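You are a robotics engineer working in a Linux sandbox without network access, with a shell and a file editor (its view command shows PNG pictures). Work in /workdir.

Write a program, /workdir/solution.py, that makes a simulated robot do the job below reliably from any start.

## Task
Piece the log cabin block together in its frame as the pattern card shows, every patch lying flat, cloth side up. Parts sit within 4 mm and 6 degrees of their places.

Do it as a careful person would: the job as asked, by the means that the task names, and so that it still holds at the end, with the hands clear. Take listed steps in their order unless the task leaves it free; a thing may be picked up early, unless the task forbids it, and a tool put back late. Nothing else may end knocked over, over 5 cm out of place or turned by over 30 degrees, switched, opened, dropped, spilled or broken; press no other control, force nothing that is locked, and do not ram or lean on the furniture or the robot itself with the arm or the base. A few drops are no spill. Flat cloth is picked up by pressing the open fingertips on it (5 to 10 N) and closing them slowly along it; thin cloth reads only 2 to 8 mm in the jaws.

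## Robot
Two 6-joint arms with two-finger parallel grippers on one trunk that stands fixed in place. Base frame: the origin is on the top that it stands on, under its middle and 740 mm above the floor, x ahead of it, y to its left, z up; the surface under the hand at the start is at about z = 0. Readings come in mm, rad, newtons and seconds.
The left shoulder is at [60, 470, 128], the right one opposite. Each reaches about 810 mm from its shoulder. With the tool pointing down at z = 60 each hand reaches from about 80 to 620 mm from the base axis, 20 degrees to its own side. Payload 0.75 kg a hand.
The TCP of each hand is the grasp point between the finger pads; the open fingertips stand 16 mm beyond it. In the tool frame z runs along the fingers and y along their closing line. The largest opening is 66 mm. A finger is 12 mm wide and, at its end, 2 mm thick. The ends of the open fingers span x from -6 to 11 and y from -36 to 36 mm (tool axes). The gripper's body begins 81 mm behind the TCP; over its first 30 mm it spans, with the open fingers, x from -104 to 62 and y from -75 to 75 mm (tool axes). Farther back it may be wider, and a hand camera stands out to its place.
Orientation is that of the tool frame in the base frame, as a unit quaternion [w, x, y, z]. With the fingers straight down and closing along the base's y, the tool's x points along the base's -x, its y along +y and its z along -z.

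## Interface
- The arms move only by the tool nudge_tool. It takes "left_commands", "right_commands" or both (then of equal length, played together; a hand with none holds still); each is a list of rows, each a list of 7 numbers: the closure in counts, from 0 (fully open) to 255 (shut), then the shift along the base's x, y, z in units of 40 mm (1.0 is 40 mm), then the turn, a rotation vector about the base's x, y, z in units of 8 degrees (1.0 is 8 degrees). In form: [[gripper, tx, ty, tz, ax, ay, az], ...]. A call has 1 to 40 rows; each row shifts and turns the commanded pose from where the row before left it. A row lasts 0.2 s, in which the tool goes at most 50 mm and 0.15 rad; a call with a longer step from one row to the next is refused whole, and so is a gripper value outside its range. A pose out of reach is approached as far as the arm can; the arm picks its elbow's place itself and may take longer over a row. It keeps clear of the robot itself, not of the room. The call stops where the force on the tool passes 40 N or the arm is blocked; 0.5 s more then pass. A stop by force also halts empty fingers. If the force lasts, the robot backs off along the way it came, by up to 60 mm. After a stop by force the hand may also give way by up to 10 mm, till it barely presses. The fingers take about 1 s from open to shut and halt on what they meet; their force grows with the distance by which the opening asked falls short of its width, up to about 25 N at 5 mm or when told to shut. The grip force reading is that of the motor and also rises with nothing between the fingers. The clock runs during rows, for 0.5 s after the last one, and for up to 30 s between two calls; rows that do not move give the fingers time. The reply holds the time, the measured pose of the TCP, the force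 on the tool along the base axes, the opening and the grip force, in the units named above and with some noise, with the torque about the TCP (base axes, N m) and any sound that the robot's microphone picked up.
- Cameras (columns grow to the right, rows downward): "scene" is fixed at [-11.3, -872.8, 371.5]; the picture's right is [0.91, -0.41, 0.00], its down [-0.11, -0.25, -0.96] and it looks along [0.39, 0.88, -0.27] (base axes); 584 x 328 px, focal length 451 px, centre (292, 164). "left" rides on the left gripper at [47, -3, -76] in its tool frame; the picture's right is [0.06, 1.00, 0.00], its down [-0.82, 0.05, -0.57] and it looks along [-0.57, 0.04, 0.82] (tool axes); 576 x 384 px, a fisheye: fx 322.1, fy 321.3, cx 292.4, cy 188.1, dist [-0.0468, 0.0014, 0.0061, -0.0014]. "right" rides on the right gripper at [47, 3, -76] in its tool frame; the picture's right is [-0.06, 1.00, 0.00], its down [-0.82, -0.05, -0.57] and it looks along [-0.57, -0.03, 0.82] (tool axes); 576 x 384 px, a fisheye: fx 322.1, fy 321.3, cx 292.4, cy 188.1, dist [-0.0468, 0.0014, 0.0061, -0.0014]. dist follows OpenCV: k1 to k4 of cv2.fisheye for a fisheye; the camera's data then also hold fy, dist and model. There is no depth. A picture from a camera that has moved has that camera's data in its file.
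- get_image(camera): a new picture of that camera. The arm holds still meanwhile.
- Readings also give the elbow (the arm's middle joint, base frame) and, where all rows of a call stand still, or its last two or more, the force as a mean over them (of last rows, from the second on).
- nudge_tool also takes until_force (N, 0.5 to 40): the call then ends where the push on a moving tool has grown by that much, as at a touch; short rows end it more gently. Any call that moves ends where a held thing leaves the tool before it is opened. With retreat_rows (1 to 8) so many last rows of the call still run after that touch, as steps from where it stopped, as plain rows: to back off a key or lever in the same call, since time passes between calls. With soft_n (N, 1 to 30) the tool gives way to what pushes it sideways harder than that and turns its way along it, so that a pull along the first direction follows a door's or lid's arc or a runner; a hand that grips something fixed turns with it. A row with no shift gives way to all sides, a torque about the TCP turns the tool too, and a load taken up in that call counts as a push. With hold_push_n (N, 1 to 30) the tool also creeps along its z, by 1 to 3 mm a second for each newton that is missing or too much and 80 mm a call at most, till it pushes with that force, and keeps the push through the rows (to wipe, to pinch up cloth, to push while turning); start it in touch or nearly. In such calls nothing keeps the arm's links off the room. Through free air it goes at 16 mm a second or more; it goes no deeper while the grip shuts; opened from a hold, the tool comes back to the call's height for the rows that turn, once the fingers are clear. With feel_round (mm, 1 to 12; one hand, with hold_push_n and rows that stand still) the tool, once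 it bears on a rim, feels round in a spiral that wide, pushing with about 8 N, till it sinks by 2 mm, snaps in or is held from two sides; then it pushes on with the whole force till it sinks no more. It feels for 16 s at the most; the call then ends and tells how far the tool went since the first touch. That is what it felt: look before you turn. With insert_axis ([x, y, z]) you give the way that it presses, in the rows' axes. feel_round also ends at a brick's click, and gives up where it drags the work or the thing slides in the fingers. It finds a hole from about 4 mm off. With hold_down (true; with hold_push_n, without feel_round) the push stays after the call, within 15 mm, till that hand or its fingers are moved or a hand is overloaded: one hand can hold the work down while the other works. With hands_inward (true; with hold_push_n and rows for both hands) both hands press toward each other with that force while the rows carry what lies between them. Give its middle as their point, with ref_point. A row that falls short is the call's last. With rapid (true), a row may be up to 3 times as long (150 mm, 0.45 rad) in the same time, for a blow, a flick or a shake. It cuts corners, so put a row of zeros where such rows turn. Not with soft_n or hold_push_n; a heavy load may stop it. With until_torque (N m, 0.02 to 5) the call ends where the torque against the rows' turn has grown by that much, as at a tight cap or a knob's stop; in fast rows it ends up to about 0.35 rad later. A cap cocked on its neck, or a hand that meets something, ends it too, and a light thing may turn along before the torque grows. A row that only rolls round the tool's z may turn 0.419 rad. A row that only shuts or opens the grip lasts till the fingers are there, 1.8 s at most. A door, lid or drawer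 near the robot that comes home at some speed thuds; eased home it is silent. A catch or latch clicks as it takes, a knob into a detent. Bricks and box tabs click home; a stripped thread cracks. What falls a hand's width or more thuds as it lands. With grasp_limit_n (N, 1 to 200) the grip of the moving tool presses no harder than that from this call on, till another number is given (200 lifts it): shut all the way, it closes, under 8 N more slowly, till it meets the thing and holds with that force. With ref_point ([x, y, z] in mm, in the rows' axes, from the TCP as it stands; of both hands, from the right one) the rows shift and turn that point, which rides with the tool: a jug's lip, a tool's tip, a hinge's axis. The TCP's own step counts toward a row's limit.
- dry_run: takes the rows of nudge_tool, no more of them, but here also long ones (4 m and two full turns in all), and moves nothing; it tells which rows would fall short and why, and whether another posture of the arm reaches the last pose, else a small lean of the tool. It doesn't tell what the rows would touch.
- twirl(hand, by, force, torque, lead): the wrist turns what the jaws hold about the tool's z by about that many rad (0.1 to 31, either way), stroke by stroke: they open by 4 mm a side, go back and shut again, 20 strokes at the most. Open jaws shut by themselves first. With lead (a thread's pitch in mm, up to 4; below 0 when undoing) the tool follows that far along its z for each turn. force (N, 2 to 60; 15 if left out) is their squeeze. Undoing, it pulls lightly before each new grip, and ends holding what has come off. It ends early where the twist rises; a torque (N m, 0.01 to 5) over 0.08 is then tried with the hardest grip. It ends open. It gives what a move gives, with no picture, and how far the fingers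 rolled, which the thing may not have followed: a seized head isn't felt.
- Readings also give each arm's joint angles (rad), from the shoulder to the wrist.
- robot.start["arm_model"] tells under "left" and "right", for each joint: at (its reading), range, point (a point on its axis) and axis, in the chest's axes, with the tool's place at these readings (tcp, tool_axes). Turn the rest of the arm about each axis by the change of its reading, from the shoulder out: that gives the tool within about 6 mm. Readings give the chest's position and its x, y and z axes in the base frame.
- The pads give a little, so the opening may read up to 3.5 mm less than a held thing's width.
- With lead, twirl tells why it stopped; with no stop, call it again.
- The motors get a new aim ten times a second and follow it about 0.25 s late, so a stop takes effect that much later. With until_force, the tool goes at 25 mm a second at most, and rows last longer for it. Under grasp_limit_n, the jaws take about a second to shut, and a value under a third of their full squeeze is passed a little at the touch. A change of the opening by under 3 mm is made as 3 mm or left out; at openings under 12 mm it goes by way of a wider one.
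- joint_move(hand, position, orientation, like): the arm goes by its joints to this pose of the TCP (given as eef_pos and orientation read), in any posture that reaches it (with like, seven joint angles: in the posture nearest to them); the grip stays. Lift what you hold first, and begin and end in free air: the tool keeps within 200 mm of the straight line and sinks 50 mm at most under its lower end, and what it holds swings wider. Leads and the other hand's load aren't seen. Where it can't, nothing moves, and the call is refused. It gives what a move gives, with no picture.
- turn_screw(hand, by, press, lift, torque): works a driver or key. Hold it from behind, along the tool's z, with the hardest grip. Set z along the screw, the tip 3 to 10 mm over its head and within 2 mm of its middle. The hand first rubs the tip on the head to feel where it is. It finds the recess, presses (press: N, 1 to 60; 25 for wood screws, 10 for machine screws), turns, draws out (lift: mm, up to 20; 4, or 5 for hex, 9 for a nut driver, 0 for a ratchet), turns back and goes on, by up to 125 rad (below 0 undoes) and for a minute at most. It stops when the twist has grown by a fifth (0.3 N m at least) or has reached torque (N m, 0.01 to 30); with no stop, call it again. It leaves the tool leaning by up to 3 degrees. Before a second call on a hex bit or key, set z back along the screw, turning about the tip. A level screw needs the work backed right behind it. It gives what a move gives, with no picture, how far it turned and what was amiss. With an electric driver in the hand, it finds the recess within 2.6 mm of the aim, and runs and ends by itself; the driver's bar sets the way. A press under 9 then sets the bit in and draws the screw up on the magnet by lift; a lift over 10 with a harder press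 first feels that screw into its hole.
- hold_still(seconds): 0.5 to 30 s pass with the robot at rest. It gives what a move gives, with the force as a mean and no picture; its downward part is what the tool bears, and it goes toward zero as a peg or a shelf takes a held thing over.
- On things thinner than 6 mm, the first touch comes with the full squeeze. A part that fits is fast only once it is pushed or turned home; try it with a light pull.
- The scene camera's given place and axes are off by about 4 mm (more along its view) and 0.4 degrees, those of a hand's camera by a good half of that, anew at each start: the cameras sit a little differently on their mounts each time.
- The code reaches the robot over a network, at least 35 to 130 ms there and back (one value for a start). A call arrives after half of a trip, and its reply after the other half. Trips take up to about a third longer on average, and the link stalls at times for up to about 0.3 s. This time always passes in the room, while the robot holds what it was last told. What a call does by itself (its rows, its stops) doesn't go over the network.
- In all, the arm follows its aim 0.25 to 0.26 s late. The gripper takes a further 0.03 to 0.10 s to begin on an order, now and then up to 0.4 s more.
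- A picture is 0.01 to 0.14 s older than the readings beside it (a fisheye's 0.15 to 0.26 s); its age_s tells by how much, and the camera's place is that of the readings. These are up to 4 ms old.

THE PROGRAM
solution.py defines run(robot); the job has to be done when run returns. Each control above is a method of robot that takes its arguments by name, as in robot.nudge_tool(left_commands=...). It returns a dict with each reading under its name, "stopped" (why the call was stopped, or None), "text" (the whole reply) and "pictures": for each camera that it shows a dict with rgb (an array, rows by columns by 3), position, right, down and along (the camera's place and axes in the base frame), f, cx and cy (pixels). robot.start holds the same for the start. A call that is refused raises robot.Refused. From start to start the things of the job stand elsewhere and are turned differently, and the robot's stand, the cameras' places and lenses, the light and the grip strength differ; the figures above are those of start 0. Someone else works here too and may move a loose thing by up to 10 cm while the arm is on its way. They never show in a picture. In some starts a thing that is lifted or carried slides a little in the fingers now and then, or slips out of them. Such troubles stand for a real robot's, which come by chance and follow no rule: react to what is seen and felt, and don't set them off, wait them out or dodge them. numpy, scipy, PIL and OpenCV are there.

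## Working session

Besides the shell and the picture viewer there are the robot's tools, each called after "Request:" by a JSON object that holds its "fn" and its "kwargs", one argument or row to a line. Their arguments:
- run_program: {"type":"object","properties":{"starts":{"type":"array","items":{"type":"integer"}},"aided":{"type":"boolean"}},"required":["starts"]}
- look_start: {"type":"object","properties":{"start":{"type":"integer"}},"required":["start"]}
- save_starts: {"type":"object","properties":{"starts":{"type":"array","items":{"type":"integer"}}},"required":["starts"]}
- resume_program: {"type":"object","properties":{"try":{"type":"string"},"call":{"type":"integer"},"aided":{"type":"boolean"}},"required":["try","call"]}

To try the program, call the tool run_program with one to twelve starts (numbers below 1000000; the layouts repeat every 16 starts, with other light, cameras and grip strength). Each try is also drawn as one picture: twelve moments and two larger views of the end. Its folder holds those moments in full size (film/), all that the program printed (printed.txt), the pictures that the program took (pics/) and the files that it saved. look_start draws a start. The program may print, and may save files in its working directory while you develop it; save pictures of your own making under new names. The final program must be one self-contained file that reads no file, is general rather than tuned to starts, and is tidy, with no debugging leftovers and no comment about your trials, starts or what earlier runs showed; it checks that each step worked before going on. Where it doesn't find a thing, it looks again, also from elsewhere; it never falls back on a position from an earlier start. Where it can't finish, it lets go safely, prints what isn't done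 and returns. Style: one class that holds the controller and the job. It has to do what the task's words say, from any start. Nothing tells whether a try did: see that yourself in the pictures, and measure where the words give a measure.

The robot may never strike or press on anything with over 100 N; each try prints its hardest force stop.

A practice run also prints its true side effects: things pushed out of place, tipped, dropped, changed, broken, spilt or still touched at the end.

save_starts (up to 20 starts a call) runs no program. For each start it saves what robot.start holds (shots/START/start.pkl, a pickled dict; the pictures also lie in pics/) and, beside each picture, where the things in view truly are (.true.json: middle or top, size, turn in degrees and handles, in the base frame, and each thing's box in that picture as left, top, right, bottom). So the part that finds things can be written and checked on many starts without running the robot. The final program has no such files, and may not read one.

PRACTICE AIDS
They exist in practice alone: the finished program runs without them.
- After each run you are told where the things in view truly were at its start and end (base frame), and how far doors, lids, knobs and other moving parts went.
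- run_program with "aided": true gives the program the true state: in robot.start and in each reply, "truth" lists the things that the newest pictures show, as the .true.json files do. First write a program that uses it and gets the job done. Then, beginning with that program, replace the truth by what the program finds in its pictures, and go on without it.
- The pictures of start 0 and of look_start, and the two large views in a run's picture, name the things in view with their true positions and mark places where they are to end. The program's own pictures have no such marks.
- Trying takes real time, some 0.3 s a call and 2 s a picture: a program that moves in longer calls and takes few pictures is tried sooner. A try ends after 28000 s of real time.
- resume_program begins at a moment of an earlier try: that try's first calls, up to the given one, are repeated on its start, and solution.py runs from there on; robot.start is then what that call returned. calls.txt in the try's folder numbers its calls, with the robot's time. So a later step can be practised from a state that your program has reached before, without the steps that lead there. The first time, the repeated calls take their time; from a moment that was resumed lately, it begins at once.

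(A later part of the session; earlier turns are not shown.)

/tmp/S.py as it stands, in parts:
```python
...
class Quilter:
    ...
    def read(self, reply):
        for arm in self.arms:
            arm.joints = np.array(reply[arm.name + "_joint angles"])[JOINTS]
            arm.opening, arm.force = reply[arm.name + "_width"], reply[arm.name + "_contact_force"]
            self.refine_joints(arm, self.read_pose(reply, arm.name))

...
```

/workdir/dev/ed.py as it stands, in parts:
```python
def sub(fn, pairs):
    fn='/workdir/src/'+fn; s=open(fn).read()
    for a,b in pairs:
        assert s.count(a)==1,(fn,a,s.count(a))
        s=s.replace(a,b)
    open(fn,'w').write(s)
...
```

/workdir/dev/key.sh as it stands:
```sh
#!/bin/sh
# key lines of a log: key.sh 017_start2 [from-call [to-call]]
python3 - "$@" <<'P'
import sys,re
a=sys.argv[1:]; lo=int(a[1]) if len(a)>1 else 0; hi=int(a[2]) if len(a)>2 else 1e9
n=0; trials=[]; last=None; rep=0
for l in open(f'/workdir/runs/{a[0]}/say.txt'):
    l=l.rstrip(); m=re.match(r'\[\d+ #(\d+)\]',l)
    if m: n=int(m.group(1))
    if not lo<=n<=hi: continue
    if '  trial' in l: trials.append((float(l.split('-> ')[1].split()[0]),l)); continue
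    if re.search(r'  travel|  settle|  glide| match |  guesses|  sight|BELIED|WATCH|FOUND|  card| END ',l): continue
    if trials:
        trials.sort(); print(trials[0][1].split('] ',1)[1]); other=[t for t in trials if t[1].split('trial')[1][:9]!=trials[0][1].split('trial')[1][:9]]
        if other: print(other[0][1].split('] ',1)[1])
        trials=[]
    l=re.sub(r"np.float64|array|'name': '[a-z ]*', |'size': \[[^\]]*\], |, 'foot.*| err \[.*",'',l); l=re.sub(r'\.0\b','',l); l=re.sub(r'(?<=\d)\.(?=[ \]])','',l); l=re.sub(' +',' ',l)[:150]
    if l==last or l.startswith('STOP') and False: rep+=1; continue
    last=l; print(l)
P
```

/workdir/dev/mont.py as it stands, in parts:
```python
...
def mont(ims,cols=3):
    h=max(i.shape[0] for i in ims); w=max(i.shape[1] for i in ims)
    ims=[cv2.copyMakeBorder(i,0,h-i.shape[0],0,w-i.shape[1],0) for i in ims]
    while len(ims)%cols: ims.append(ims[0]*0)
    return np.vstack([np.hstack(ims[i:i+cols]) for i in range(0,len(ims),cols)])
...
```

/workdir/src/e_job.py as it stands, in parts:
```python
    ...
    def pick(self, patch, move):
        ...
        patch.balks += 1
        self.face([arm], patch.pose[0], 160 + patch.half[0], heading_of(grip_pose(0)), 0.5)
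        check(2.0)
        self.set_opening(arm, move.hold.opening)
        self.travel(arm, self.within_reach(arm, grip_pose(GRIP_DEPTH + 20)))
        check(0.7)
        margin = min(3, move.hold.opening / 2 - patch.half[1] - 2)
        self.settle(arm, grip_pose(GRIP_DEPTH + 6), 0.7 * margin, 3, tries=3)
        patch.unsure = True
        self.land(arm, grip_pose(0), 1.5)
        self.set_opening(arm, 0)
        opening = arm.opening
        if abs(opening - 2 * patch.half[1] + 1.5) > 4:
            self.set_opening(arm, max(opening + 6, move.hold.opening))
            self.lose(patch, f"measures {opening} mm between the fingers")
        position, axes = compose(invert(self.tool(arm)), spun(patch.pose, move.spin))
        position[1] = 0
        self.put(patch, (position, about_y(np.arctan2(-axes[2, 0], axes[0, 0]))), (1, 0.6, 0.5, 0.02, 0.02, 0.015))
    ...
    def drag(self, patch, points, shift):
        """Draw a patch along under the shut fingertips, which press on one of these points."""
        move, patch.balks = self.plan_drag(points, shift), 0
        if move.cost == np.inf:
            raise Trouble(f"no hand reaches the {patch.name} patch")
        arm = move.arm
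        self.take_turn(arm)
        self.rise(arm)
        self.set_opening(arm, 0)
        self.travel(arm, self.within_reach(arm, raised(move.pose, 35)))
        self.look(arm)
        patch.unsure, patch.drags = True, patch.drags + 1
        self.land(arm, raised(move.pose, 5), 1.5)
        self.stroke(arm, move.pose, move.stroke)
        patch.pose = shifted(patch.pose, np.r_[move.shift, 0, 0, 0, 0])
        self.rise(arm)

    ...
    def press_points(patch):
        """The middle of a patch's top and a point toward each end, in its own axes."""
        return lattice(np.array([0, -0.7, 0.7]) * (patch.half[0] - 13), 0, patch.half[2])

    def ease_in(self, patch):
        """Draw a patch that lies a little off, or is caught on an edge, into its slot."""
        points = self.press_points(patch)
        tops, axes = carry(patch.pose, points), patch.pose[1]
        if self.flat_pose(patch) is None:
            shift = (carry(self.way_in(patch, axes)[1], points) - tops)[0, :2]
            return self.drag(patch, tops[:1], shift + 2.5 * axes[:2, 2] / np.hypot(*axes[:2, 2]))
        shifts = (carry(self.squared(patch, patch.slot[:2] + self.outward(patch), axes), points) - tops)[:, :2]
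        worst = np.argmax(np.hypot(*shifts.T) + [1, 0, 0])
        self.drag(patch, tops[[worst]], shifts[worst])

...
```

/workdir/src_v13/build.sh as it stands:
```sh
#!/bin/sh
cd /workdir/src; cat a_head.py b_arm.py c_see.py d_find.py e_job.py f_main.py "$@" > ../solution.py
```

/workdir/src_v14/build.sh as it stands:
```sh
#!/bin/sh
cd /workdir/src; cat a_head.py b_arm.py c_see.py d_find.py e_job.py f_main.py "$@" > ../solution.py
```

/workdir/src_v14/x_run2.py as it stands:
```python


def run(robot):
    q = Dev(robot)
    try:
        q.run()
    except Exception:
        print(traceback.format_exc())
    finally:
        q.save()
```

```bash
cd /workdir/dev; python3 - <<'P'
from ed import *
sub('e_job.py' if 'patch.unsure, patch.drags = True' in open('/workdir/src/e_job.py').read() else 'f_main.py',[
('        patch.unsure, patch.drags = True, patch.drags + 1\n','        patch.unsure = True\n'),
('''        points = self.press_points(patch)
        tops, axes''','''        points, patch.drags = self.press_points(patch), patch.drags + 1
        tops, axes''')])
P
cd ..; ls runs/031_start66/pics | grep png | head -20 | tr '\n' ' '; python3 - <<'P'
import cv2,glob,sys
sys.path.insert(0,'/workdir/dev')
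from mont import mont
fs=sorted(glob.glob('/workdir/runs/031_start66/pics/*_right.png'))[1:3]
cv2.imwrite('/workdir/pics/a.png',mont([cv2.resize(cv2.imread(f),None,fx=1.3,fy=1.3) for f in fs],2))
P
```

```text
000_left.png 000_right.png 000_scene.png 004_left.png 006_left.png 009_left.png 012_left.png 015_left.png 018_left.png 022_right.png 025_right.png 027_right.png 030_right.png 033_right.png 035_right.png 038_right.png 040_right.png 043_right.png 045_right.png 048_right.png 
```

View /workdir/pics/a.png

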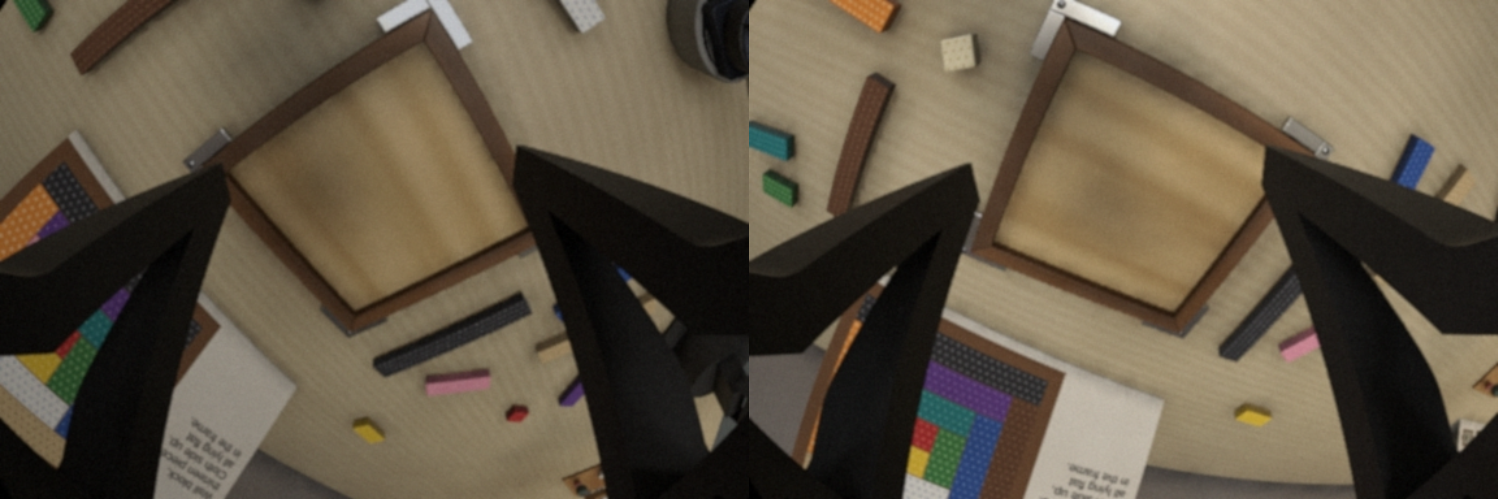

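```bash
cd /workdir; cp -r src src_v15; cd src; ./build.sh x_dev1.py x_run2.py; cat ../dev/acc.py
```

```text
import re,sys,glob,numpy as np
SL=dict(black=(-84,0),brown=(14,84),beige=(84,-14),orange=(0,-84),purple=(-56,0),blue=(14,56),white=(56,-14),pink=(0,-56),teal=(-28,0),green=(14,28),yellow=(28,-14),cream=(0,-28),red=(0,0))
import pickle
np.set_printoptions(suppress=True, linewidth=200, precision=2)
E={k:[] for k in SL}; T={k:[] for k in SL}
for d in sum((sorted(glob.glob('/workdir/runs/%03d_start*'%int(a))) for a in sys.argv[1:]),[]):
    try: txt=open(d+'/say.txt').read()
    except FileNotFoundError: continue
    fr=np.array(pickle.load(open(d+'/log.pkl','rb'))[-1]['truth']['block']['centre'][:2]); row=[]
    for m in re.finditer(r'END (\w+) cloth est .*? off \[(.*?)\] \| true \[(.*?)\]',txt):
        n=m.group(1); e=np.array(m.group(2).split(),float); t=np.array(m.group(3).split(','),float)[:2]-fr-SL[n]
        if np.hypot(*t)<10: E[n].append(e); T[n].append(t); row.append((np.hypot(*t),np.hypot(*e),n))
    print(d[-12:],' '.join('%s %.1f/%.1f'%(n,t,e) for t,e,n in sorted(row)[::-1][:4]),'drags',txt.count('DRAG'))
for k in SL:
    e,t=np.array(E[k]),np.array(T[k]); print('%-7s'%k,'true mean',t.mean(0),'sd',t.std(0),'| est-true mean',(e-t).mean(0),'sd',(e-t).std(0))
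```

Request:
{"fn": "run_program", "kwargs": {
  "starts": [71,69,72,73,74,75,76,77,78,79,80,81],
  "aided": true
}}

```text
start 71: the program ran to its end; ended at 763 s after 431 calls; force stops 0; side effects: none; picture: runs/034_start71/film.png
truly, at the start (base frame, mm): red patch square middle [494.0, 160.0, 9.0], turned 143.0 degrees; cream patch square middle [464.0, -189.0, 9.0], turned 92.0 degrees; yellow patch strip middle [310.0, 458.0, 9.0], turned 78.0 degrees; green patch strip middle [514.0, -395.0, 9.0], turned -1.0 degrees; teal patch strip middle [401.0, -273.0, 9.0], turned 163.0 degrees; pink patch strip middle [287.0, 365.0, 9.0], turned -20.0 degrees; white patch strip middle [253.0, -185.0, 9.0], turned -20.0 degrees; blue patch strip middle [602.0, 263.0, 9.0], turned 6.0 degrees; purple patch strip middle [444.0, 368.0, 9.0], turned -106.0 degrees; orange patch strip middle [381.0, -387.0, 9.0], turned -48.0 degrees; beige patch strip middle [297.0, 305.0, 9.0], turned 2.0 degrees; brown patch strip middle [190.0, -308.0, 9.0], turned -162.0 degrees; black patch strip middle [309.0, 216.0, 9.0], turned -25.0 degrees; block frame middle [360.0, 5.0, 9.0], turned -90.0 degrees; pattern card middle [670.0, -47.0, 133.0], turned -98.0 degrees
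truly, at the end (base frame, mm): red patch square middle [361.0, 6.0, 17.0], turned 0.0 degrees; cream patch square middle [361.0, -24.0, 17.0], turned -180.0 degrees; yellow patch strip middle [390.0, -9.0, 17.0], turned 90.0 degrees; green patch strip middle [374.0, 35.0, 17.0], turned 179.0 degrees; teal patch strip middle [331.0, 5.0, 17.0], turned -90.0 degrees; pink patch strip middle [361.0, -53.0, 17.0], turned -180.0 degrees; white patch strip middle [419.0, -8.0, 17.0], turned -90.0 degrees; blue patch strip middle [373.0, 63.0, 17.0], turned -180.0 degrees; purple patch strip middle [303.0, 5.0, 17.0], turned -90.0 degrees; orange patch strip middle [361.0, -80.0, 17.0], turned 0.0 degrees; beige patch strip middle [446.0, -8.0, 17.0], turned 90.0 degrees; brown patch strip middle [374.0, 90.0, 17.0], turned 0.0 degrees; black patch strip middle [276.0, 5.0, 17.0], turned -90.0 degrees
The block is pieced together.

start 69: the program ran to its end; ended at 835 s after 468 calls; force stops 0; side effects: none; picture: runs/034_start69/film.png
truly, at the start (base frame, mm): red patch square middle [246.0, 269.0, 9.0], turned 34.0 degrees; cream patch square middle [128.0, -193.0, 9.0], turned -164.0 degrees; yellow patch strip middle [336.0, 396.0, 9.0], turned -52.0 degrees; green patch strip middle [466.0, -210.0, 9.0], turned -137.0 degrees; teal patch strip middle [476.0, -35.0, 9.0], turned 83.0 degrees; pink patch strip middle [463.0, 169.0, 9.0], turned 81.0 degrees; white patch strip middle [312.0, -157.0, 9.0], turned -13.0 degrees; blue patch strip middle [349.0, 256.0, 9.0], turned -155.0 degrees; purple patch strip middle [471.0, 450.0, 9.0], turned 14.0 degrees; orange patch strip middle [210.0, -325.0, 9.0], turned -139.0 degrees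; beige patch strip middle [117.0, 284.0, 9.0], turned 171.0 degrees; brown patch strip middle [339.0, -367.0, 9.0], turned 95.0 degrees; black patch strip middle [228.0, 171.0, 9.0], turned 1.0 degrees; block frame middle [310.0, 5.0, 9.0], turned -90.0 degrees; pattern card middle [641.0, 29.0, 133.0], turned -95.0 degrees
truly, at the end (base frame, mm): red patch square middle [310.0, 4.0, 17.0], turned 0.0 degrees; cream patch square middle [310.0, -25.0, 17.0], turned 180.0 degrees; yellow patch strip middle [339.0, -9.0, 17.0], turned 90.0 degrees; green patch strip middle [325.0, 34.0, 17.0], turned 1.0 degrees; teal patch strip middle [281.0, 5.0, 17.0], turned -90.0 degrees; pink patch strip middle [310.0, -54.0, 17.0], turned 0.0 degrees; white patch strip middle [368.0, -10.0, 17.0], turned 90.0 degrees; blue patch strip middle [325.0, 62.0, 17.0], turned -180.0 degrees; purple patch strip middle [253.0, 3.0, 17.0], turned -90.0 degrees; orange patch strip middle [311.0, -81.0, 17.0], turned -180.0 degrees; beige patch strip middle [396.0, -11.0, 17.0], turned -90.0 degrees; brown patch strip middle [324.0, 89.0, 17.0], turned -180.0 degrees; black patch strip middle [226.0, 4.0, 17.0], turned -90.0 degrees
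the purple patch is not where it was
The block is pieced together.

start 72: the program ran to its end; ended at 941 s after 484 calls; force stops 0; side effects: none; picture: runs/034_start72/film.png
truly, at the start (base frame, mm): red patch square middle [429.0, 341.0, 9.0], turned 21.0 degrees; cream patch square middle [461.0, -146.0, 9.0], turned 59.0 degrees; yellow patch strip middle [403.0, 493.0, 9.0], turned 2.0 degrees; green patch strip middle [437.0, -363.0, 9.0], turned -139.0 degrees; teal patch strip middle [517.0, -146.0, 9.0], turned -89.0 degrees; pink patch strip middle [334.0, 406.0, 9.0], turned 131.0 degrees; white patch strip middle [339.0, -301.0, 9.0], turned -1.0 degrees; blue patch strip middle [190.0, 232.0, 9.0], turned -92.0 degrees; purple patch strip middle [550.0, 401.0, 9.0], turned 57.0 degrees; orange patch strip middle [365.0, -224.0, 9.0], turned -166.0 degrees; beige patch strip middle [357.0, 271.0, 9.0], turned 0.0 degrees; brown patch strip middle [137.0, -301.0, 9.0], turned 159.0 degrees; black patch strip middle [343.0, 199.0, 9.0], turned 10.0 degrees; block frame middle [360.0, 5.0, 9.0], turned -90.0 degrees; pattern card middle [666.0, 47.0, 133.0], turned -85.0 degrees
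truly, at the end (base frame, mm): red patch square middle [361.0, 5.0, 17.0], turned 90.0 degrees; cream patch square middle [363.0, -23.0, 17.0], turned 90.0 degrees; yellow patch strip middle [390.0, -11.0, 17.0], turned 91.0 degrees; green patch strip middle [375.0, 34.0, 17.0], turned -1.0 degrees; teal patch strip middle [331.0, 5.0, 17.0], turned -90.0 degrees; pink patch strip middle [362.0, -53.0, 17.0], turned 0.0 degrees; white patch strip middle [419.0, -10.0, 17.0], turned -90.0 degrees; blue patch strip middle [374.0, 62.0, 17.0], turned 0.0 degrees; purple patch strip middle [303.0, 4.0, 17.0], turned -90.0 degrees; orange patch strip middle [362.0, -81.0, 17.0], turned -180.0 degrees; beige patch strip middle [446.0, -8.0, 17.0], turned 90.0 degrees; brown patch strip middle [374.0, 90.0, 17.0], turned 0.0 degrees; black patch strip middle [276.0, 4.0, 17.0], turned -90.0 degrees
the orange patch is not where it was
The block is pieced together.

start 73: the program ran to its end; ended at 834 s after 472 calls; force stops 0; side effects: none; picture: runs/034_start73/film.png
truly, at the start (base frame, mm): red patch square middle [322.0, 357.0, 9.0], turned 72.0 degrees; cream patch square middle [589.0, -236.0, 9.0], turned 124.0 degrees; yellow patch strip middle [495.0, 223.0, 9.0], turned -15.0 degrees; green patch strip middle [92.0, -128.0, 9.0], turned 165.0 degrees; teal patch strip middle [111.0, -281.0, 9.0], turned -112.0 degrees; pink patch strip middle [460.0, 455.0, 9.0], turned -172.0 degrees; white patch strip middle [168.0, -112.0, 9.0], turned -83.0 degrees; blue patch strip middle [286.0, 237.0, 9.0], turned 8.0 degrees; purple patch strip middle [211.0, 362.0, 9.0], turned 4.0 degrees; orange patch strip middle [441.0,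 -392.0, 9.0], turned -44.0 degrees; beige patch strip middle [395.0, 298.0, 9.0], turned -3.0 degrees; brown patch strip middle [416.0, -174.0, 9.0], turned 160.0 degrees; black patch strip middle [386.0, 159.0, 9.0], turned -2.0 degrees; block frame middle [360.0, 5.0, 9.0], turned -90.0 degrees; pattern card middle [671.0, 86.0, 133.0], turned -95.0 degrees
truly, at the end (base frame, mm): red patch square middle [360.0, 6.0, 17.0], turned -90.0 degrees; cream patch square middle [361.0, -25.0, 17.0], turned -180.0 degrees; yellow patch strip middle [390.0, -10.0, 17.0], turned -89.0 degrees; green patch strip middle [374.0, 35.0, 17.0], turned 0.0 degrees; teal patch strip middle [332.0, 4.0, 17.0], turned 90.0 degrees; pink patch strip middle [360.0, -53.0, 17.0], turned 0.0 degrees; white patch strip middle [419.0, -9.0, 17.0], turned 90.0 degrees; blue patch strip middle [376.0, 62.0, 17.0], turned 0.0 degrees; purple patch strip middle [303.0, 3.0, 17.0], turned -90.0 degrees; orange patch strip middle [361.0, -81.0, 17.0], turned 0.0 degrees; beige patch strip middle [446.0, -9.0, 17.0], turned 90.0 degrees; brown patch strip middle [374.0, 90.0, 17.0], turned 0.0 degrees; black patch strip middle [276.0, 5.0, 17.0], turned -90.0 degrees
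the black patch is not where it was
the left hand does not get down to [393.  -6.  47.]
The block is pieced together.

start 74: the program ran to its end; ended at 733 s after 428 calls; force stops 0; side effects: none; picture: runs/034_start74/film.png
truly, at the start (base frame, mm): red patch square middle [136.0, 260.0, 9.0], turned -38.0 degrees; cream patch square middle [396.0, -290.0, 9.0], turned 103.0 degrees; yellow patch strip middle [248.0, 275.0, 9.0], turned 155.0 degrees; green patch strip middle [325.0, -409.0, 9.0], turned -14.0 degrees; teal patch strip middle [462.0, -322.0, 9.0], turned 81.0 degrees; pink patch strip middle [334.0, 494.0, 9.0], turned -166.0 degrees; white patch strip middle [330.0, -190.0, 9.0], turned -4.0 degrees; blue patch strip middle [412.0, 202.0, 9.0], turned 46.0 degrees; purple patch strip middle [217.0, 400.0, 9.0], turned -40.0 degrees; orange patch strip middle [230.0, -306.0, 9.0], turned 0.0 degrees; beige patch strip middle [383.0, 328.0, 9.0], turned 175.0 degrees; brown patch strip middle [253.0, -245.0, 9.0], turned 0.0 degrees; black patch strip middle [199.0, 188.0, 9.0], turned 177.0 degrees; block frame middle [310.0, 5.0, 9.0], turned -90.0 degrees; pattern card middle [621.0, -24.0, 133.0], turned -85.0 degrees
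truly, at the end (base frame, mm): red patch square middle [310.0, 5.0, 17.0], turned -90.0 degrees; cream patch square middle [310.0, -26.0, 17.0], turned 180.0 degrees; yellow patch strip middle [340.0, -10.0, 17.0], turned 90.0 degrees; green patch strip middle [325.0, 34.0, 17.0], turned 180.0 degrees; teal patch strip middle [281.0, 3.0, 17.0], turned 90.0 degrees; pink patch strip middle [310.0, -54.0, 17.0], turned 0.0 degrees; white patch strip middle [368.0, -9.0, 17.0], turned 90.0 degrees; blue patch strip middle [324.0, 62.0, 17.0], turned 0.0 degrees; purple patch strip middle [252.0, 4.0, 17.0], turned 90.0 degrees; orange patch strip middle [309.0, -81.0, 17.0], turned 0.0 degrees; beige patch strip middle [396.0, -10.0, 17.0], turned -90.0 degrees; brown patch strip middle [323.0, 89.0, 17.0], turned -180.0 degrees; black patch strip middle [225.0, 4.0, 17.0], turned 90.0 degrees
the left arm cannot reach [255.  -9.  50.]
The block is pieced together.

start 75: the program ran to its end; ended at 854 s after 477 calls; force stops 0; side effects: none; picture: runs/034_start75/film.png
truly, at the start (base frame, mm): red patch square middle [438.0, 290.0, 9.0], turned -129.0 degrees; cream patch square middle [208.0, -292.0, 9.0], turned 173.0 degrees; yellow patch strip middle [486.0, 203.0, 9.0], turned 82.0 degrees; green patch strip middle [313.0, -413.0, 9.0], turned -22.0 degrees; teal patch strip middle [412.0, -224.0, 9.0], turned 27.0 degrees; pink patch strip middle [516.0, 356.0, 9.0], turned -18.0 degrees; white patch strip middle [264.0, -244.0, 9.0], turned 5.0 degrees; blue patch strip middle [155.0, 291.0, 9.0], turned -173.0 degrees; purple patch strip middle [224.0, 436.0, 9.0], turned 43.0 degrees; orange patch strip middle [512.0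, -409.0, 9.0], turned -102.0 degrees; beige patch strip middle [199.0, 206.0, 9.0], turned 170.0 degrees; brown patch strip middle [435.0, -356.0, 9.0], turned -98.0 degrees; black patch strip middle [359.0, 137.0, 9.0], turned 4.0 degrees; block frame middle [360.0, -45.0, 9.0], turned -90.0 degrees; pattern card middle [655.0, 58.0, 133.0], turned -88.0 degrees
truly, at the end (base frame, mm): red patch square middle [360.0, -46.0, 17.0], turned 0.0 degrees; cream patch square middle [360.0, -75.0, 17.0], turned -180.0 degrees; yellow patch strip middle [390.0, -59.0, 17.0], turned -90.0 degrees; green patch strip middle [373.0, -15.0, 17.0], turned -180.0 degrees; teal patch strip middle [331.0, -46.0, 17.0], turned 90.0 degrees; pink patch strip middle [361.0, -103.0, 17.0], turned -179.0 degrees; white patch strip middle [419.0, -59.0, 17.0], turned 90.0 degrees; blue patch strip middle [373.0, 13.0, 17.0], turned 0.0 degrees; purple patch strip middle [303.0, -45.0, 17.0], turned 90.0 degrees; orange patch strip middle [361.0, -130.0, 17.0], turned -180.0 degrees; beige patch strip middle [446.0, -59.0, 17.0], turned 90.0 degrees; brown patch strip middle [373.0, 40.0, 17.0], turned 0.0 degrees; black patch strip middle [275.0, -46.0, 17.0], turned -90.0 degrees
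the beige patch measures 0.0 mm between the fingers
The block is pieced together.

start 76: the program ran to its end; ended at 1348 s after 643 calls; force stops 0; side effects: none; picture: runs/034_start76/film.png
truly, at the start (base frame, mm): red patch square middle [431.0, 232.0, 9.0], turned -166.0 degrees; cream patch square middle [413.0, -336.0, 9.0], turned 140.0 degrees; yellow patch strip middle [242.0, 431.0, 9.0], turned 153.0 degrees; green patch strip middle [291.0, -296.0, 9.0], turned -147.0 degrees; teal patch strip middle [487.0, -238.0, 9.0], turned 26.0 degrees; pink patch strip middle [198.0, 270.0, 9.0], turned -114.0 degrees; white patch strip middle [210.0, -342.0, 9.0], turned -72.0 degrees; blue patch strip middle [348.0, 324.0, 9.0], turned -84.0 degrees; purple patch strip middle [391.0, 430.0, 9.0], turned -13.0 degrees; orange patch strip middle [341.0, -165.0, 9.0], turned -166.0 degrees; beige patch strip middle [614.0, 402.0, 9.0], turned -60.0 degrees; brown patch strip middle [282.0, -236.0, 9.0], turned -3.0 degrees; black patch strip middle [328.0, 162.0, 9.0], turned -6.0 degrees; block frame middle [360.0, 5.0, 9.0], turned -90.0 degrees; pattern card middle [634.0, 59.0, 133.0], turned -97.0 degrees
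truly, at the end (base frame, mm): red patch square middle [360.0, 3.0, 17.0], turned 90.0 degrees; cream patch square middle [361.0, -25.0, 17.0], turned 178.0 degrees; yellow patch strip middle [389.0, -9.0, 17.0], turned -90.0 degrees; green patch strip middle [374.0, 33.0, 17.0], turned 0.0 degrees; teal patch strip middle [332.0, 5.0, 17.0], turned 90.0 degrees; pink patch strip middle [360.0, -54.0, 17.0], turned -180.0 degrees; white patch strip middle [418.0, -9.0, 17.0], turned -90.0 degrees; blue patch strip middle [374.0, 62.0, 17.0], turned 0.0 degrees; purple patch strip middle [303.0, 3.0, 17.0], turned -90.0 degrees; orange patch strip middle [360.0, -81.0, 17.0], turned -180.0 degrees; beige patch strip middle [446.0, -10.0, 17.0], turned -90.0 degrees; brown patch strip middle [374.0, 89.0, 17.0], turned -180.0 degrees; black patch strip middle [276.0, 5.0, 17.0], turned -90.0 degrees
the brown patch slipped out of the fingers
the white patch slipped out of the fingers
the pink patch slipped out of the fingers
the pink patch slipped out of the fingers
the teal patch is not where it was
The block is pieced together.

start 77: the program ran to its end; ended at 1016 s after 550 calls; force stops 0; side effects: none; picture: runs/034_start77/film.png
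truly, at the start (base frame, mm): red patch square middle [494.0, 415.0, 9.0], turned 77.0 degrees; cream patch square middle [478.0, -344.0, 9.0], turned -155.0 degrees; yellow patch strip middle [635.0, 363.0, 9.0], turned -143.0 degrees; green patch strip middle [589.0, -212.0, 9.0], turned -90.0 degrees; teal patch strip middle [484.0, -221.0, 9.0], turned 16.0 degrees; pink patch strip middle [339.0, 426.0, 9.0], turned -17.0 degrees; white patch strip middle [426.0, -144.0, 9.0], turned 177.0 degrees; blue patch strip middle [225.0, 471.0, 9.0], turned -106.0 degrees; purple patch strip middle [436.0, 292.0, 9.0], turned 44.0 degrees; orange patch strip middle [284.0, -323.0, 9.0], turned -29.0 degrees; beige patch strip middle [262.0, 309.0, 9.0], turned -145.0 degrees; brown patch strip middle [155.0, -150.0, 9.0], turned 177.0 degrees; black patch strip middle [240.0, 172.0, 9.0], turned 172.0 degrees; block frame middle [360.0, 5.0, 9.0], turned -90.0 degrees; pattern card middle [612.0, 80.0, 133.0], turned -89.0 degrees
truly, at the end (base frame, mm): red patch square middle [361.0, 5.0, 17.0], turned -90.0 degrees; cream patch square middle [363.0, -23.0, 17.0], turned -89.0 degrees; yellow patch strip middle [390.0, -9.0, 17.0], turned -89.0 degrees; green patch strip middle [374.0, 34.0, 17.0], turned 179.0 degrees; teal patch strip middle [331.0, 4.0, 17.0], turned 90.0 degrees; pink patch strip middle [362.0, -53.0, 17.0], turned -179.0 degrees; white patch strip middle [418.0, -7.0, 17.0], turned -89.0 degrees; blue patch strip middle [373.0, 63.0, 17.0], turned 0.0 degrees; purple patch strip middle [302.0, 4.0, 17.0], turned -90.0 degrees; orange patch strip middle [361.0, -80.0, 17.0], turned 0.0 degrees; beige patch strip middle [445.0, -9.0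, 17.0], turned -90.0 degrees; brown patch strip middle [372.0, 90.0, 17.0], turned 0.0 degrees; black patch strip middle [275.0, 5.0, 17.0], turned 90.0 degrees
the teal patch is not where it was
The block is pieced together.

start 78: the program ran to its end; ended at 846 s after 463 calls; force stops 0; side effects: none; picture: runs/034_start78/film.png
truly, at the start (base frame, mm): red patch square middle [319.0, 252.0, 9.0], turned 90.0 degrees; cream patch square middle [414.0, -275.0, 9.0], turned -62.0 degrees; yellow patch strip middle [405.0, 419.0, 9.0], turned -98.0 degrees; green patch strip middle [418.0, -195.0, 9.0], turned 60.0 degrees; teal patch strip middle [247.0, -408.0, 9.0], turned -165.0 degrees; pink patch strip middle [465.0, 179.0, 9.0], turned -156.0 degrees; white patch strip middle [189.0, 22.0, 9.0], turned -70.0 degrees; blue patch strip middle [277.0, 451.0, 9.0], turned -155.0 degrees; purple patch strip middle [481.0, 317.0, 9.0], turned -173.0 degrees; orange patch strip middle [518.0, -411.0, 9.0], turned 177.0 degrees; beige patch strip middle [196.0, 293.0, 9.0], turned -45.0 degrees; brown patch strip middle [146.0, -148.0, 9.0], turned -30.0 degrees; black patch strip middle [229.0, 173.0, 9.0], turned -2.0 degrees; block frame middle [360.0, 5.0, 9.0], turned -90.0 degrees; pattern card middle [663.0, 18.0, 133.0], turned -89.0 degrees
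truly, at the end (base frame, mm): red patch square middle [361.0, 4.0, 17.0], turned -90.0 degrees; cream patch square middle [361.0, -25.0, 17.0], turned 0.0 degrees; yellow patch strip middle [389.0, -10.0, 17.0], turned -90.0 degrees; green patch strip middle [375.0, 34.0, 17.0], turned 179.0 degrees; teal patch strip middle [333.0, 7.0, 17.0], turned -90.0 degrees; pink patch strip middle [359.0, -53.0, 17.0], turned 180.0 degrees; white patch strip middle [418.0, -10.0, 17.0], turned -90.0 degrees; blue patch strip middle [374.0, 62.0, 17.0], turned -180.0 degrees; purple patch strip middle [303.0, 4.0, 17.0], turned 90.0 degrees; orange patch strip middle [361.0, -81.0, 17.0], turned -180.0 degrees; beige patch strip middle [446.0, -10.0, 17.0], turned 90.0 degrees; brown patch strip middle [374.0, 90.0, 17.0], turned 0.0 degrees; black patch strip middle [275.0, 3.0, 17.0], turned -90.0 degrees
the white patch is not where it was
The block is pieced together.

start 79: the program ran to its end; ended at 823 s after 476 calls; force stops 0; side effects: none; picture: runs/034_start79/film.png
truly, at the start (base frame, mm): red patch square middle [447.0, 376.0, 9.0], turned -75.0 degrees; cream patch square middle [534.0, -354.0, 9.0], turned -141.0 degrees; yellow patch strip middle [534.0, 251.0, 9.0], turned -63.0 degrees; green patch strip middle [475.0, -355.0, 9.0], turned 65.0 degrees; teal patch strip middle [209.0, -366.0, 9.0], turned -86.0 degrees; pink patch strip middle [544.0, 373.0, 9.0], turned 165.0 degrees; white patch strip middle [243.0, -162.0, 9.0], turned -17.0 degrees; blue patch strip middle [158.0, 30.0, 9.0], turned -78.0 degrees; purple patch strip middle [190.0, 420.0, 9.0], turned 76.0 degrees; orange patch strip middle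 [380.0, -339.0, 9.0], turned 82.0 degrees; beige patch strip middle [325.0, 284.0, 9.0], turned 26.0 degrees; brown patch strip middle [314.0, -227.0, 9.0], turned -2.0 degrees; black patch strip middle [261.0, 187.0, 9.0], turned -175.0 degrees; block frame middle [360.0, 5.0, 9.0], turned -90.0 degrees; pattern card middle [686.0, 10.0, 133.0], turned -92.0 degrees
truly, at the end (base frame, mm): red patch square middle [360.0, 5.0, 17.0], turned -90.0 degrees; cream patch square middle [360.0, -26.0, 17.0], turned -90.0 degrees; yellow patch strip middle [390.0, -10.0, 17.0], turned -89.0 degrees; green patch strip middle [374.0, 34.0, 17.0], turned -180.0 degrees; teal patch strip middle [331.0, 5.0, 17.0], turned 90.0 degrees; pink patch strip middle [362.0, -53.0, 17.0], turned 1.0 degrees; white patch strip middle [419.0, -9.0, 17.0], turned -90.0 degrees; blue patch strip middle [374.0, 62.0, 17.0], turned 0.0 degrees; purple patch strip middle [303.0, 5.0, 17.0], turned -90.0 degrees; orange patch strip middle [360.0, -81.0, 17.0], turned 0.0 degrees; beige patch strip middle [446.0, -10.0, 17.0], turned 90.0 degrees; brown patch strip middle [374.0, 89.0, 17.0], turned -180.0 degrees; black patch strip middle [276.0, 4.0, 17.0], turned 90.0 degrees
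The block is pieced together.

start 80: the program ran to its end; ended at 999 s after 515 calls; force stops 0; side effects: none; picture: runs/034_start80/film.png
truly, at the start (base frame, mm): red patch square middle [516.0, -73.0, 9.0], turned -160.0 degrees; cream patch square middle [390.0, -148.0, 9.0], turned 84.0 degrees; yellow patch strip middle [220.0, 389.0, 9.0], turned 78.0 degrees; green patch strip middle [499.0, -381.0, 9.0], turned -113.0 degrees; teal patch strip middle [531.0, -273.0, 9.0], turned -98.0 degrees; pink patch strip middle [525.0, 365.0, 9.0], turned -39.0 degrees; white patch strip middle [439.0, -254.0, 9.0], turned 38.0 degrees; blue patch strip middle [372.0, 520.0, 9.0], turned -153.0 degrees; purple patch strip middle [531.0, 208.0, 9.0], turned 91.0 degrees; orange patch strip middle [256.0, -180.0, 9.0], turned -30.0 degrees; beige patch strip middle [363.0, 319.0, 9.0], turned -30.0 degrees; brown patch strip middle [269.0, -359.0, 9.0], turned 177.0 degrees; black patch strip middle [261.0, 176.0, 9.0], turned 2.0 degrees; block frame middle [360.0, 5.0, 9.0], turned -90.0 degrees; pattern card middle [676.0, 17.0, 133.0], turned -90.0 degrees
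truly, at the end (base frame, mm): red patch square middle [360.0, 3.0, 17.0], turned -90.0 degrees; cream patch square middle [360.0, -26.0, 17.0], turned 90.0 degrees; yellow patch strip middle [390.0, -10.0, 17.0], turned -90.0 degrees; green patch strip middle [373.0, 34.0, 17.0], turned 0.0 degrees; teal patch strip middle [330.0, 3.0, 17.0], turned -90.0 degrees; pink patch strip middle [361.0, -54.0, 17.0], turned 0.0 degrees; white patch strip middle [419.0, -10.0, 17.0], turned -90.0 degrees; blue patch strip middle [374.0, 62.0, 17.0], turned -180.0 degrees; purple patch strip middle [303.0, 3.0, 17.0], turned 90.0 degrees; orange patch strip middle [360.0, -81.0, 17.0], turned 0.0 degrees; beige patch strip middle [446.0, -8.0, 17.0], turned 90.0 degrees; brown patch strip middle [375.0, 90.0, 17.0], turned 0.0 degrees; black patch strip middle [276.0, 4.0, 17.0], turned -90.0 degrees
the orange patch is not where it was
The block is pieced together.

start 81: the program ran to its end; ended at 874 s after 468 calls; force stops 0; side effects: none; picture: runs/034_start81/film.png
truly, at the start (base frame, mm): red patch square middle [397.0, 136.0, 9.0], turned -163.0 degrees; cream patch square middle [248.0, -490.0, 9.0], turned 178.0 degrees; yellow patch strip middle [477.0, 89.0, 9.0], turned -42.0 degrees; green patch strip middle [329.0, -507.0, 9.0], turned -2.0 degrees; teal patch strip middle [449.0, -271.0, 9.0], turned 76.0 degrees; pink patch strip middle [384.0, 367.0, 9.0], turned 5.0 degrees; white patch strip middle [298.0, -247.0, 9.0], turned -3.0 degrees; blue patch strip middle [240.0, 196.0, 9.0], turned 133.0 degrees; purple patch strip middle [213.0, 335.0, 9.0], turned -29.0 degrees; orange patch strip middle [511.0, -489.0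, 9.0], turned -105.0 degrees; beige patch strip middle [430.0, 248.0, 9.0], turned -14.0 degrees; brown patch strip middle [276.0, -348.0, 9.0], turned -14.0 degrees; black patch strip middle [261.0, 63.0, 9.0], turned -3.0 degrees; block frame middle [360.0, -95.0, 9.0], turned -90.0 degrees; peg board middle [335.0, 830.0, 12.0], turned -90.0 degrees
truly, at the end (base frame, mm): red patch square middle [360.0, -95.0, 17.0], turned 0.0 degrees; cream patch square middle [361.0, -125.0, 17.0], turned -90.0 degrees; yellow patch strip middle [389.0, -108.0, 17.0], turned -90.0 degrees; green patch strip middle [375.0, -65.0, 17.0], turned 0.0 degrees; teal patch strip middle [330.0, -94.0, 17.0], turned 90.0 degrees; pink patch strip middle [360.0, -152.0, 17.0], turned 180.0 degrees; white patch strip middle [419.0, -108.0, 17.0], turned 90.0 degrees; blue patch strip middle [374.0, -36.0, 17.0], turned 0.0 degrees; purple patch strip middle [303.0, -94.0, 17.0], turned 90.0 degrees; orange patch strip middle [360.0, -179.0, 17.0], turned 180.0 degrees; beige patch strip middle [446.0, -107.0, 17.0], turned -90.0 degrees; brown patch strip middle [374.0, -9.0, 17.0], turned -180.0 degrees; black patch strip middle [275.0, -96.0, 17.0], turned -90.0 degrees
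the black patch is not where it was
The block is pieced together.
```

```bash
cd /workdir; (cd dev; python3 acc.py 34); dev/key.sh 034_start73 | grep -B6 -A6 "does not get down"; echo; dev/key.sh 034_start74 | grep -B3 -A4 "cannot reach"; grep -B12 "cannot reach" runs/034_start74/say.txt | cut -c1-200; echo; dev/key.sh 034_start75 | grep -E -A1 "beige"
```

```text
/034_start69 purple 2.2/2.4 pink 2.2/2.3 teal 2.2/1.8 blue 2.0/1.9 drags 0
/034_start71 blue 2.8/2.0 green 2.2/2.2 white 2.2/1.8 pink 2.0/2.1 drags 0
/034_start72 cream 2.2/2.2 teal 2.2/1.9 blue 2.2/1.6 beige 2.2/1.6 drags 1
/034_start73 green 3.2/2.1 purple 2.2/2.4 blue 2.2/1.8 red 2.2/1.4 drags 2
/034_start74 white 2.2/1.5 green 2.2/1.4 purple 2.0/2.2 pink 2.0/2.0 drags 0
/034_start75 white 3.0/2.0 blue 2.2/2.4 pink 2.2/1.5 green 2.2/1.4 drags 1
/034_start76 pink 2.2/2.4 purple 2.2/2.2 blue 2.2/1.6 red 1.4/2.0 drags 2
/034_start77 cream 3.0/2.1 white 2.8/2.2 pink 2.8/2.1 purple 2.2/2.3 drags 6
/034_start78 teal 3.0/1.9 pink 2.2/2.6 black 2.2/1.8 blue 2.2/1.5 drags 1
/034_start79 purple 2.2/2.3 cream 2.2/2.2 green 2.2/2.1 teal 2.2/2.0 drags 2
/034_start80 teal 3.2/2.5 green 2.8/1.9 cream 2.2/2.3 blue 2.2/1.9 drags 3
/034_start81 teal 3.0/2.5 cream 3.0/2.4 black 2.8/1.7 blue 2.2/2.0 drags 0
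black   true mean [-1.17 -0.17] sd [0.37 0.8 ] | est-true mean [-0.05 -0.21] sd [0.52 0.61]
brown   true mean [-1.    1.33] sd [0.41 0.47] | est-true mean [ 0.03 -0.88] sd [0.3  0.59]
beige   true mean [1.17 0.5 ] sd [0.37 0.87] | est-true mean [-0.16 -0.37] sd [0.46 0.42]
orange  true mean [-0.17 -1.  ] sd [0.8 0. ] | est-true mean [-0.12 -0.59] sd [0.61 0.24]
purple  true mean [-1.92 -0.33] sd [0.28 0.62] | est-true mean [-0.06 -0.26] sd [0.34 0.55]
blue    true mean [-0.75  2.  ] sd [0.72 0.  ] | est-true mean [ 0.28 -0.32] sd [0.45 0.2 ]
white   true mean [1.83 0.58] sd [0.55 0.64] | est-true mean [-0.28 -0.41] sd [0.4  0.31]
pink    true mean [-0.08 -1.67] sd [1.11 0.47] | est-true mean [-0.24 -0.23] sd [0.54 0.53]
teal    true mean [-1.58  0.25] sd [0.86 1.16] | est-true mean [ 0.   -0.39] sd [0.42 0.49]
green   true mean [-0.5   1.83] sd [0.76 0.55] | est-true mean [ 0.08 -0.51] sd [0.41 0.41]
yellow  true mean [0.92 0.08] sd [0.76 0.49] | est-true mean [ 0.27 -0.38] sd [0.45 0.42]
cream   true mean [ 0.17 -1.25] sd [1.14 1.01] | est-true mean [-0.07 -0.3 ] sd [0.37 0.4 ]
red     true mean [-0.42  0.17] sd [0.64 0.99] | est-true mean [-0.19 -0.6 ] sd [0.25 0.56]
[618 #340] MEASURED teal cloth est [335.3 2.7 17.2] yaw -89.9 tilt 0 off [-1.5 -0.9] | true [332, 4, 17] 90 tilt 0
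[618 #340] ==== green right cost 1.1 lay lean -10 [ 6.67 0 16.11] 46 [379 32 17] 0.2s
[657 #363] MEASURED green cloth est [378.2 33.9 17.2] yaw -179.8 tilt 0 off [-0.6 2.1] | true [374, 35, 17] 0 tilt 0
[657 #363] ==== yellow left cost 0.5 lay lean 10 [ 1.21 0 17.5 ] 46 [393 -10 17] 0.1s
[698 #390] MEASURED yellow cloth est [393.1 -9.6 17.3] yaw -89 tilt 0 off [0.2 0.7] | true [389, -9, 17] -89 tilt 0
[698 #390] DRAG yellow [393.11 -9.58 26.26] [ 1.28 -0.71]
PRINT the left hand does not get down to [393 -6 47]
[718 #402] MEASURED yellow cloth est [393.1 -9.5 17.3] yaw -89 tilt 0 off [0.2 0.8] | true [389, -9, 17] -89 tilt 0
[718 #402] DRAG yellow [393.11 -9.54 26.28] [ 1.27 -0.75]
[749 #422] MEASURED yellow cloth est [394.3 -10.7 17.3] yaw -88.5 tilt 0 off [ 1.4 -0.4] | true [390, -10, 17] -89 tilt 0
[749 #422] ==== cream right cost 0.5 lay lean 10 [ 1.21 0 17.5 ] 46 [365 -24 17] 0.1s
[778 #443] MEASURED cream cloth est [364.6 -25.6 17.3] yaw 90.4 tilt 0 off [-0.4 -1.3] | true [361, -25, 17] -180 tilt 0
[778 #443] ==== red left cost 0 lay lean 0 [ 4 0 16.7] 46 [365 4 17] 0.1s

[276 #146] ==== orange right cost 0 lay lean 0 [ 4 0 16.7] 46 [308 -80 17] 0.5s
[315 #172] MEASURED orange cloth est [306.8 -80.8 17.1] yaw -0 tilt 0 off [-1.4 -0.9] | true [309, -80, 17] 0 tilt 0
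[315 #172] ==== purple left cost 0.6 lay lean -5 [ 5.35 0 16.47] 46 [252 4 17] 0.3s
PRINT the left arm cannot reach [255 -9 50]
[357 #194] MEASURED purple cloth est [112.7 74.8 9 ] yaw -45.4 tilt 0 | true [115, 75, 9] -45 tilt 0
[357 #194] ==== purple left cost 2.7 lay lean -15 [19.93 0 15.65] 46 [252 4 17] 0.3s
[402 #220] MEASURED purple cloth est [250.8 2.9 17.1] yaw 90.1 tilt 0 off [-1.5 -1.2] | true [253, 4, 17] 90 tilt 0
[402 #220] ==== blue left cost 0 lay lean 0 [ 4 0 16.7] 46 [322 60 17] 0.5s
[322 #173]   travel r [ 301. -471.  258.] err [ 0.7 -0.9  0.1] [ 2. -2. -0.]
[324 #174]   travel l [191. 430. 146.] err [0.1 0.8 1.9] [ 1.  1. -3.]
[324 #175] match l dcam [ 0.1 -0.3  0.3] [2. 0. 1.] sh82 blu:87-- bro:99-- fra:-197 pur:7897 yel:7898
[328 #177]   travel l [220. 395.  54.] err [ 0.2 -0.6  0.9] [-0. -2.  1.]
[328 #178] match l dcam [0.  0.  0.1] [ 1.  0. -0.] sh73 blu:-4-- pin:-98- pur:789- red:29-5
[330 #179]   settle True (0.8 -0.0 -0.2|-1)
[331 #180]   settle True (-0.4 0.1 -0.4|1)
[338 #183]   travel l [253.  -1.  79.] err [-1.6 -0.9 -0.2] [1. 1. 1.]
[338 #184] match l dcam [-0.7 -0.4  0.2] [ 1.  1. -1.] sh64 bei:98-9 bla:8--- bro:6--- fra:---8 ora:0--- pur:50-0 whi:43-0
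[338 #184] match l dcam [-0.7 -0.4  0.2] [ 1.  1. -1.] sh66 bei:98-9 bla:8--- bro:6--- fra:---8 ora:0--- pur:34-0 whi:43-0
[338 #184] match l dcam [-0.7 -0.3  0.3] [-0.  1. -0.] sh85 bei:98-9 bla:86-- bro:6--- fra:---8 pur:87-8 whi:87--
[338 #184] WATCH purple cloth est [252.3   1.2  64.7] yaw -90.2 tilt 30.9 held [ 2.  -0.1 15.2] | true [254.0, 1.0, 64.0] -90.0 tilt 32 err [-1.7  0.2  0.7]
PRINT the left arm cannot reach [255.  -9.  50.]

[108 #45] IDENTIFY beige [203 206 9] 0
  trial T cloth 0.00 -> 0.00 [204. 208.   7.] tilt 1
--
[141 #55] MEASURED beige cloth est [204.6 207.4 9 ] yaw 170.3 tilt 0 | true [199, 206, 9] 170 tilt 0
[141 #55] ==== black left cost 0.1 lay lean 5 [ 2.62 0 17.16] 46 [281 -44 17] 0.6s
--
[225 #107] ==== beige left cost 3.2 set_down lean 0 [ 4 0 16.7] 46 [169 -30 9] 2.9s
[258 #126] MEASURED beige cloth est [169.9 -29.7 9 ] yaw -89.9 tilt 0 | true [165, -31, 9] 90 tilt 0
[258 #126] ==== beige right cost 0.2 lay lean -5 [ 5.35 0 16.47] 46 [449 -58 17] 0.9s
PRINT the beige patch measures 0 mm between the fingers
[278 #137] IDENTIFY beige [171 -31 9] 0
  trial T cloth 0.00 -> -0.02 [173.  63.   7.] tilt 3
--
[312 #147] MEASURED beige cloth est [172.1 62.3 9 ] yaw 89.2 tilt 0 | true [167, 62, 9] 89 tilt 0
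[312 #147] ==== beige right cost 0.2 lay lean 5 [ 2.62 0 17.16] 46 [449 -58 17] 0.8s
[351 #172] MEASURED beige cloth est [450.5 -58 17.1] yaw 90 tilt 0 off [ 1.1 -0.3] | true [445, -59, 17] 90 tilt 0
[351 #172] ==== orange right cost 0 lay lean 0 [ 4 0 16.7] 46 [ 365 -128 17] 0.5s
```

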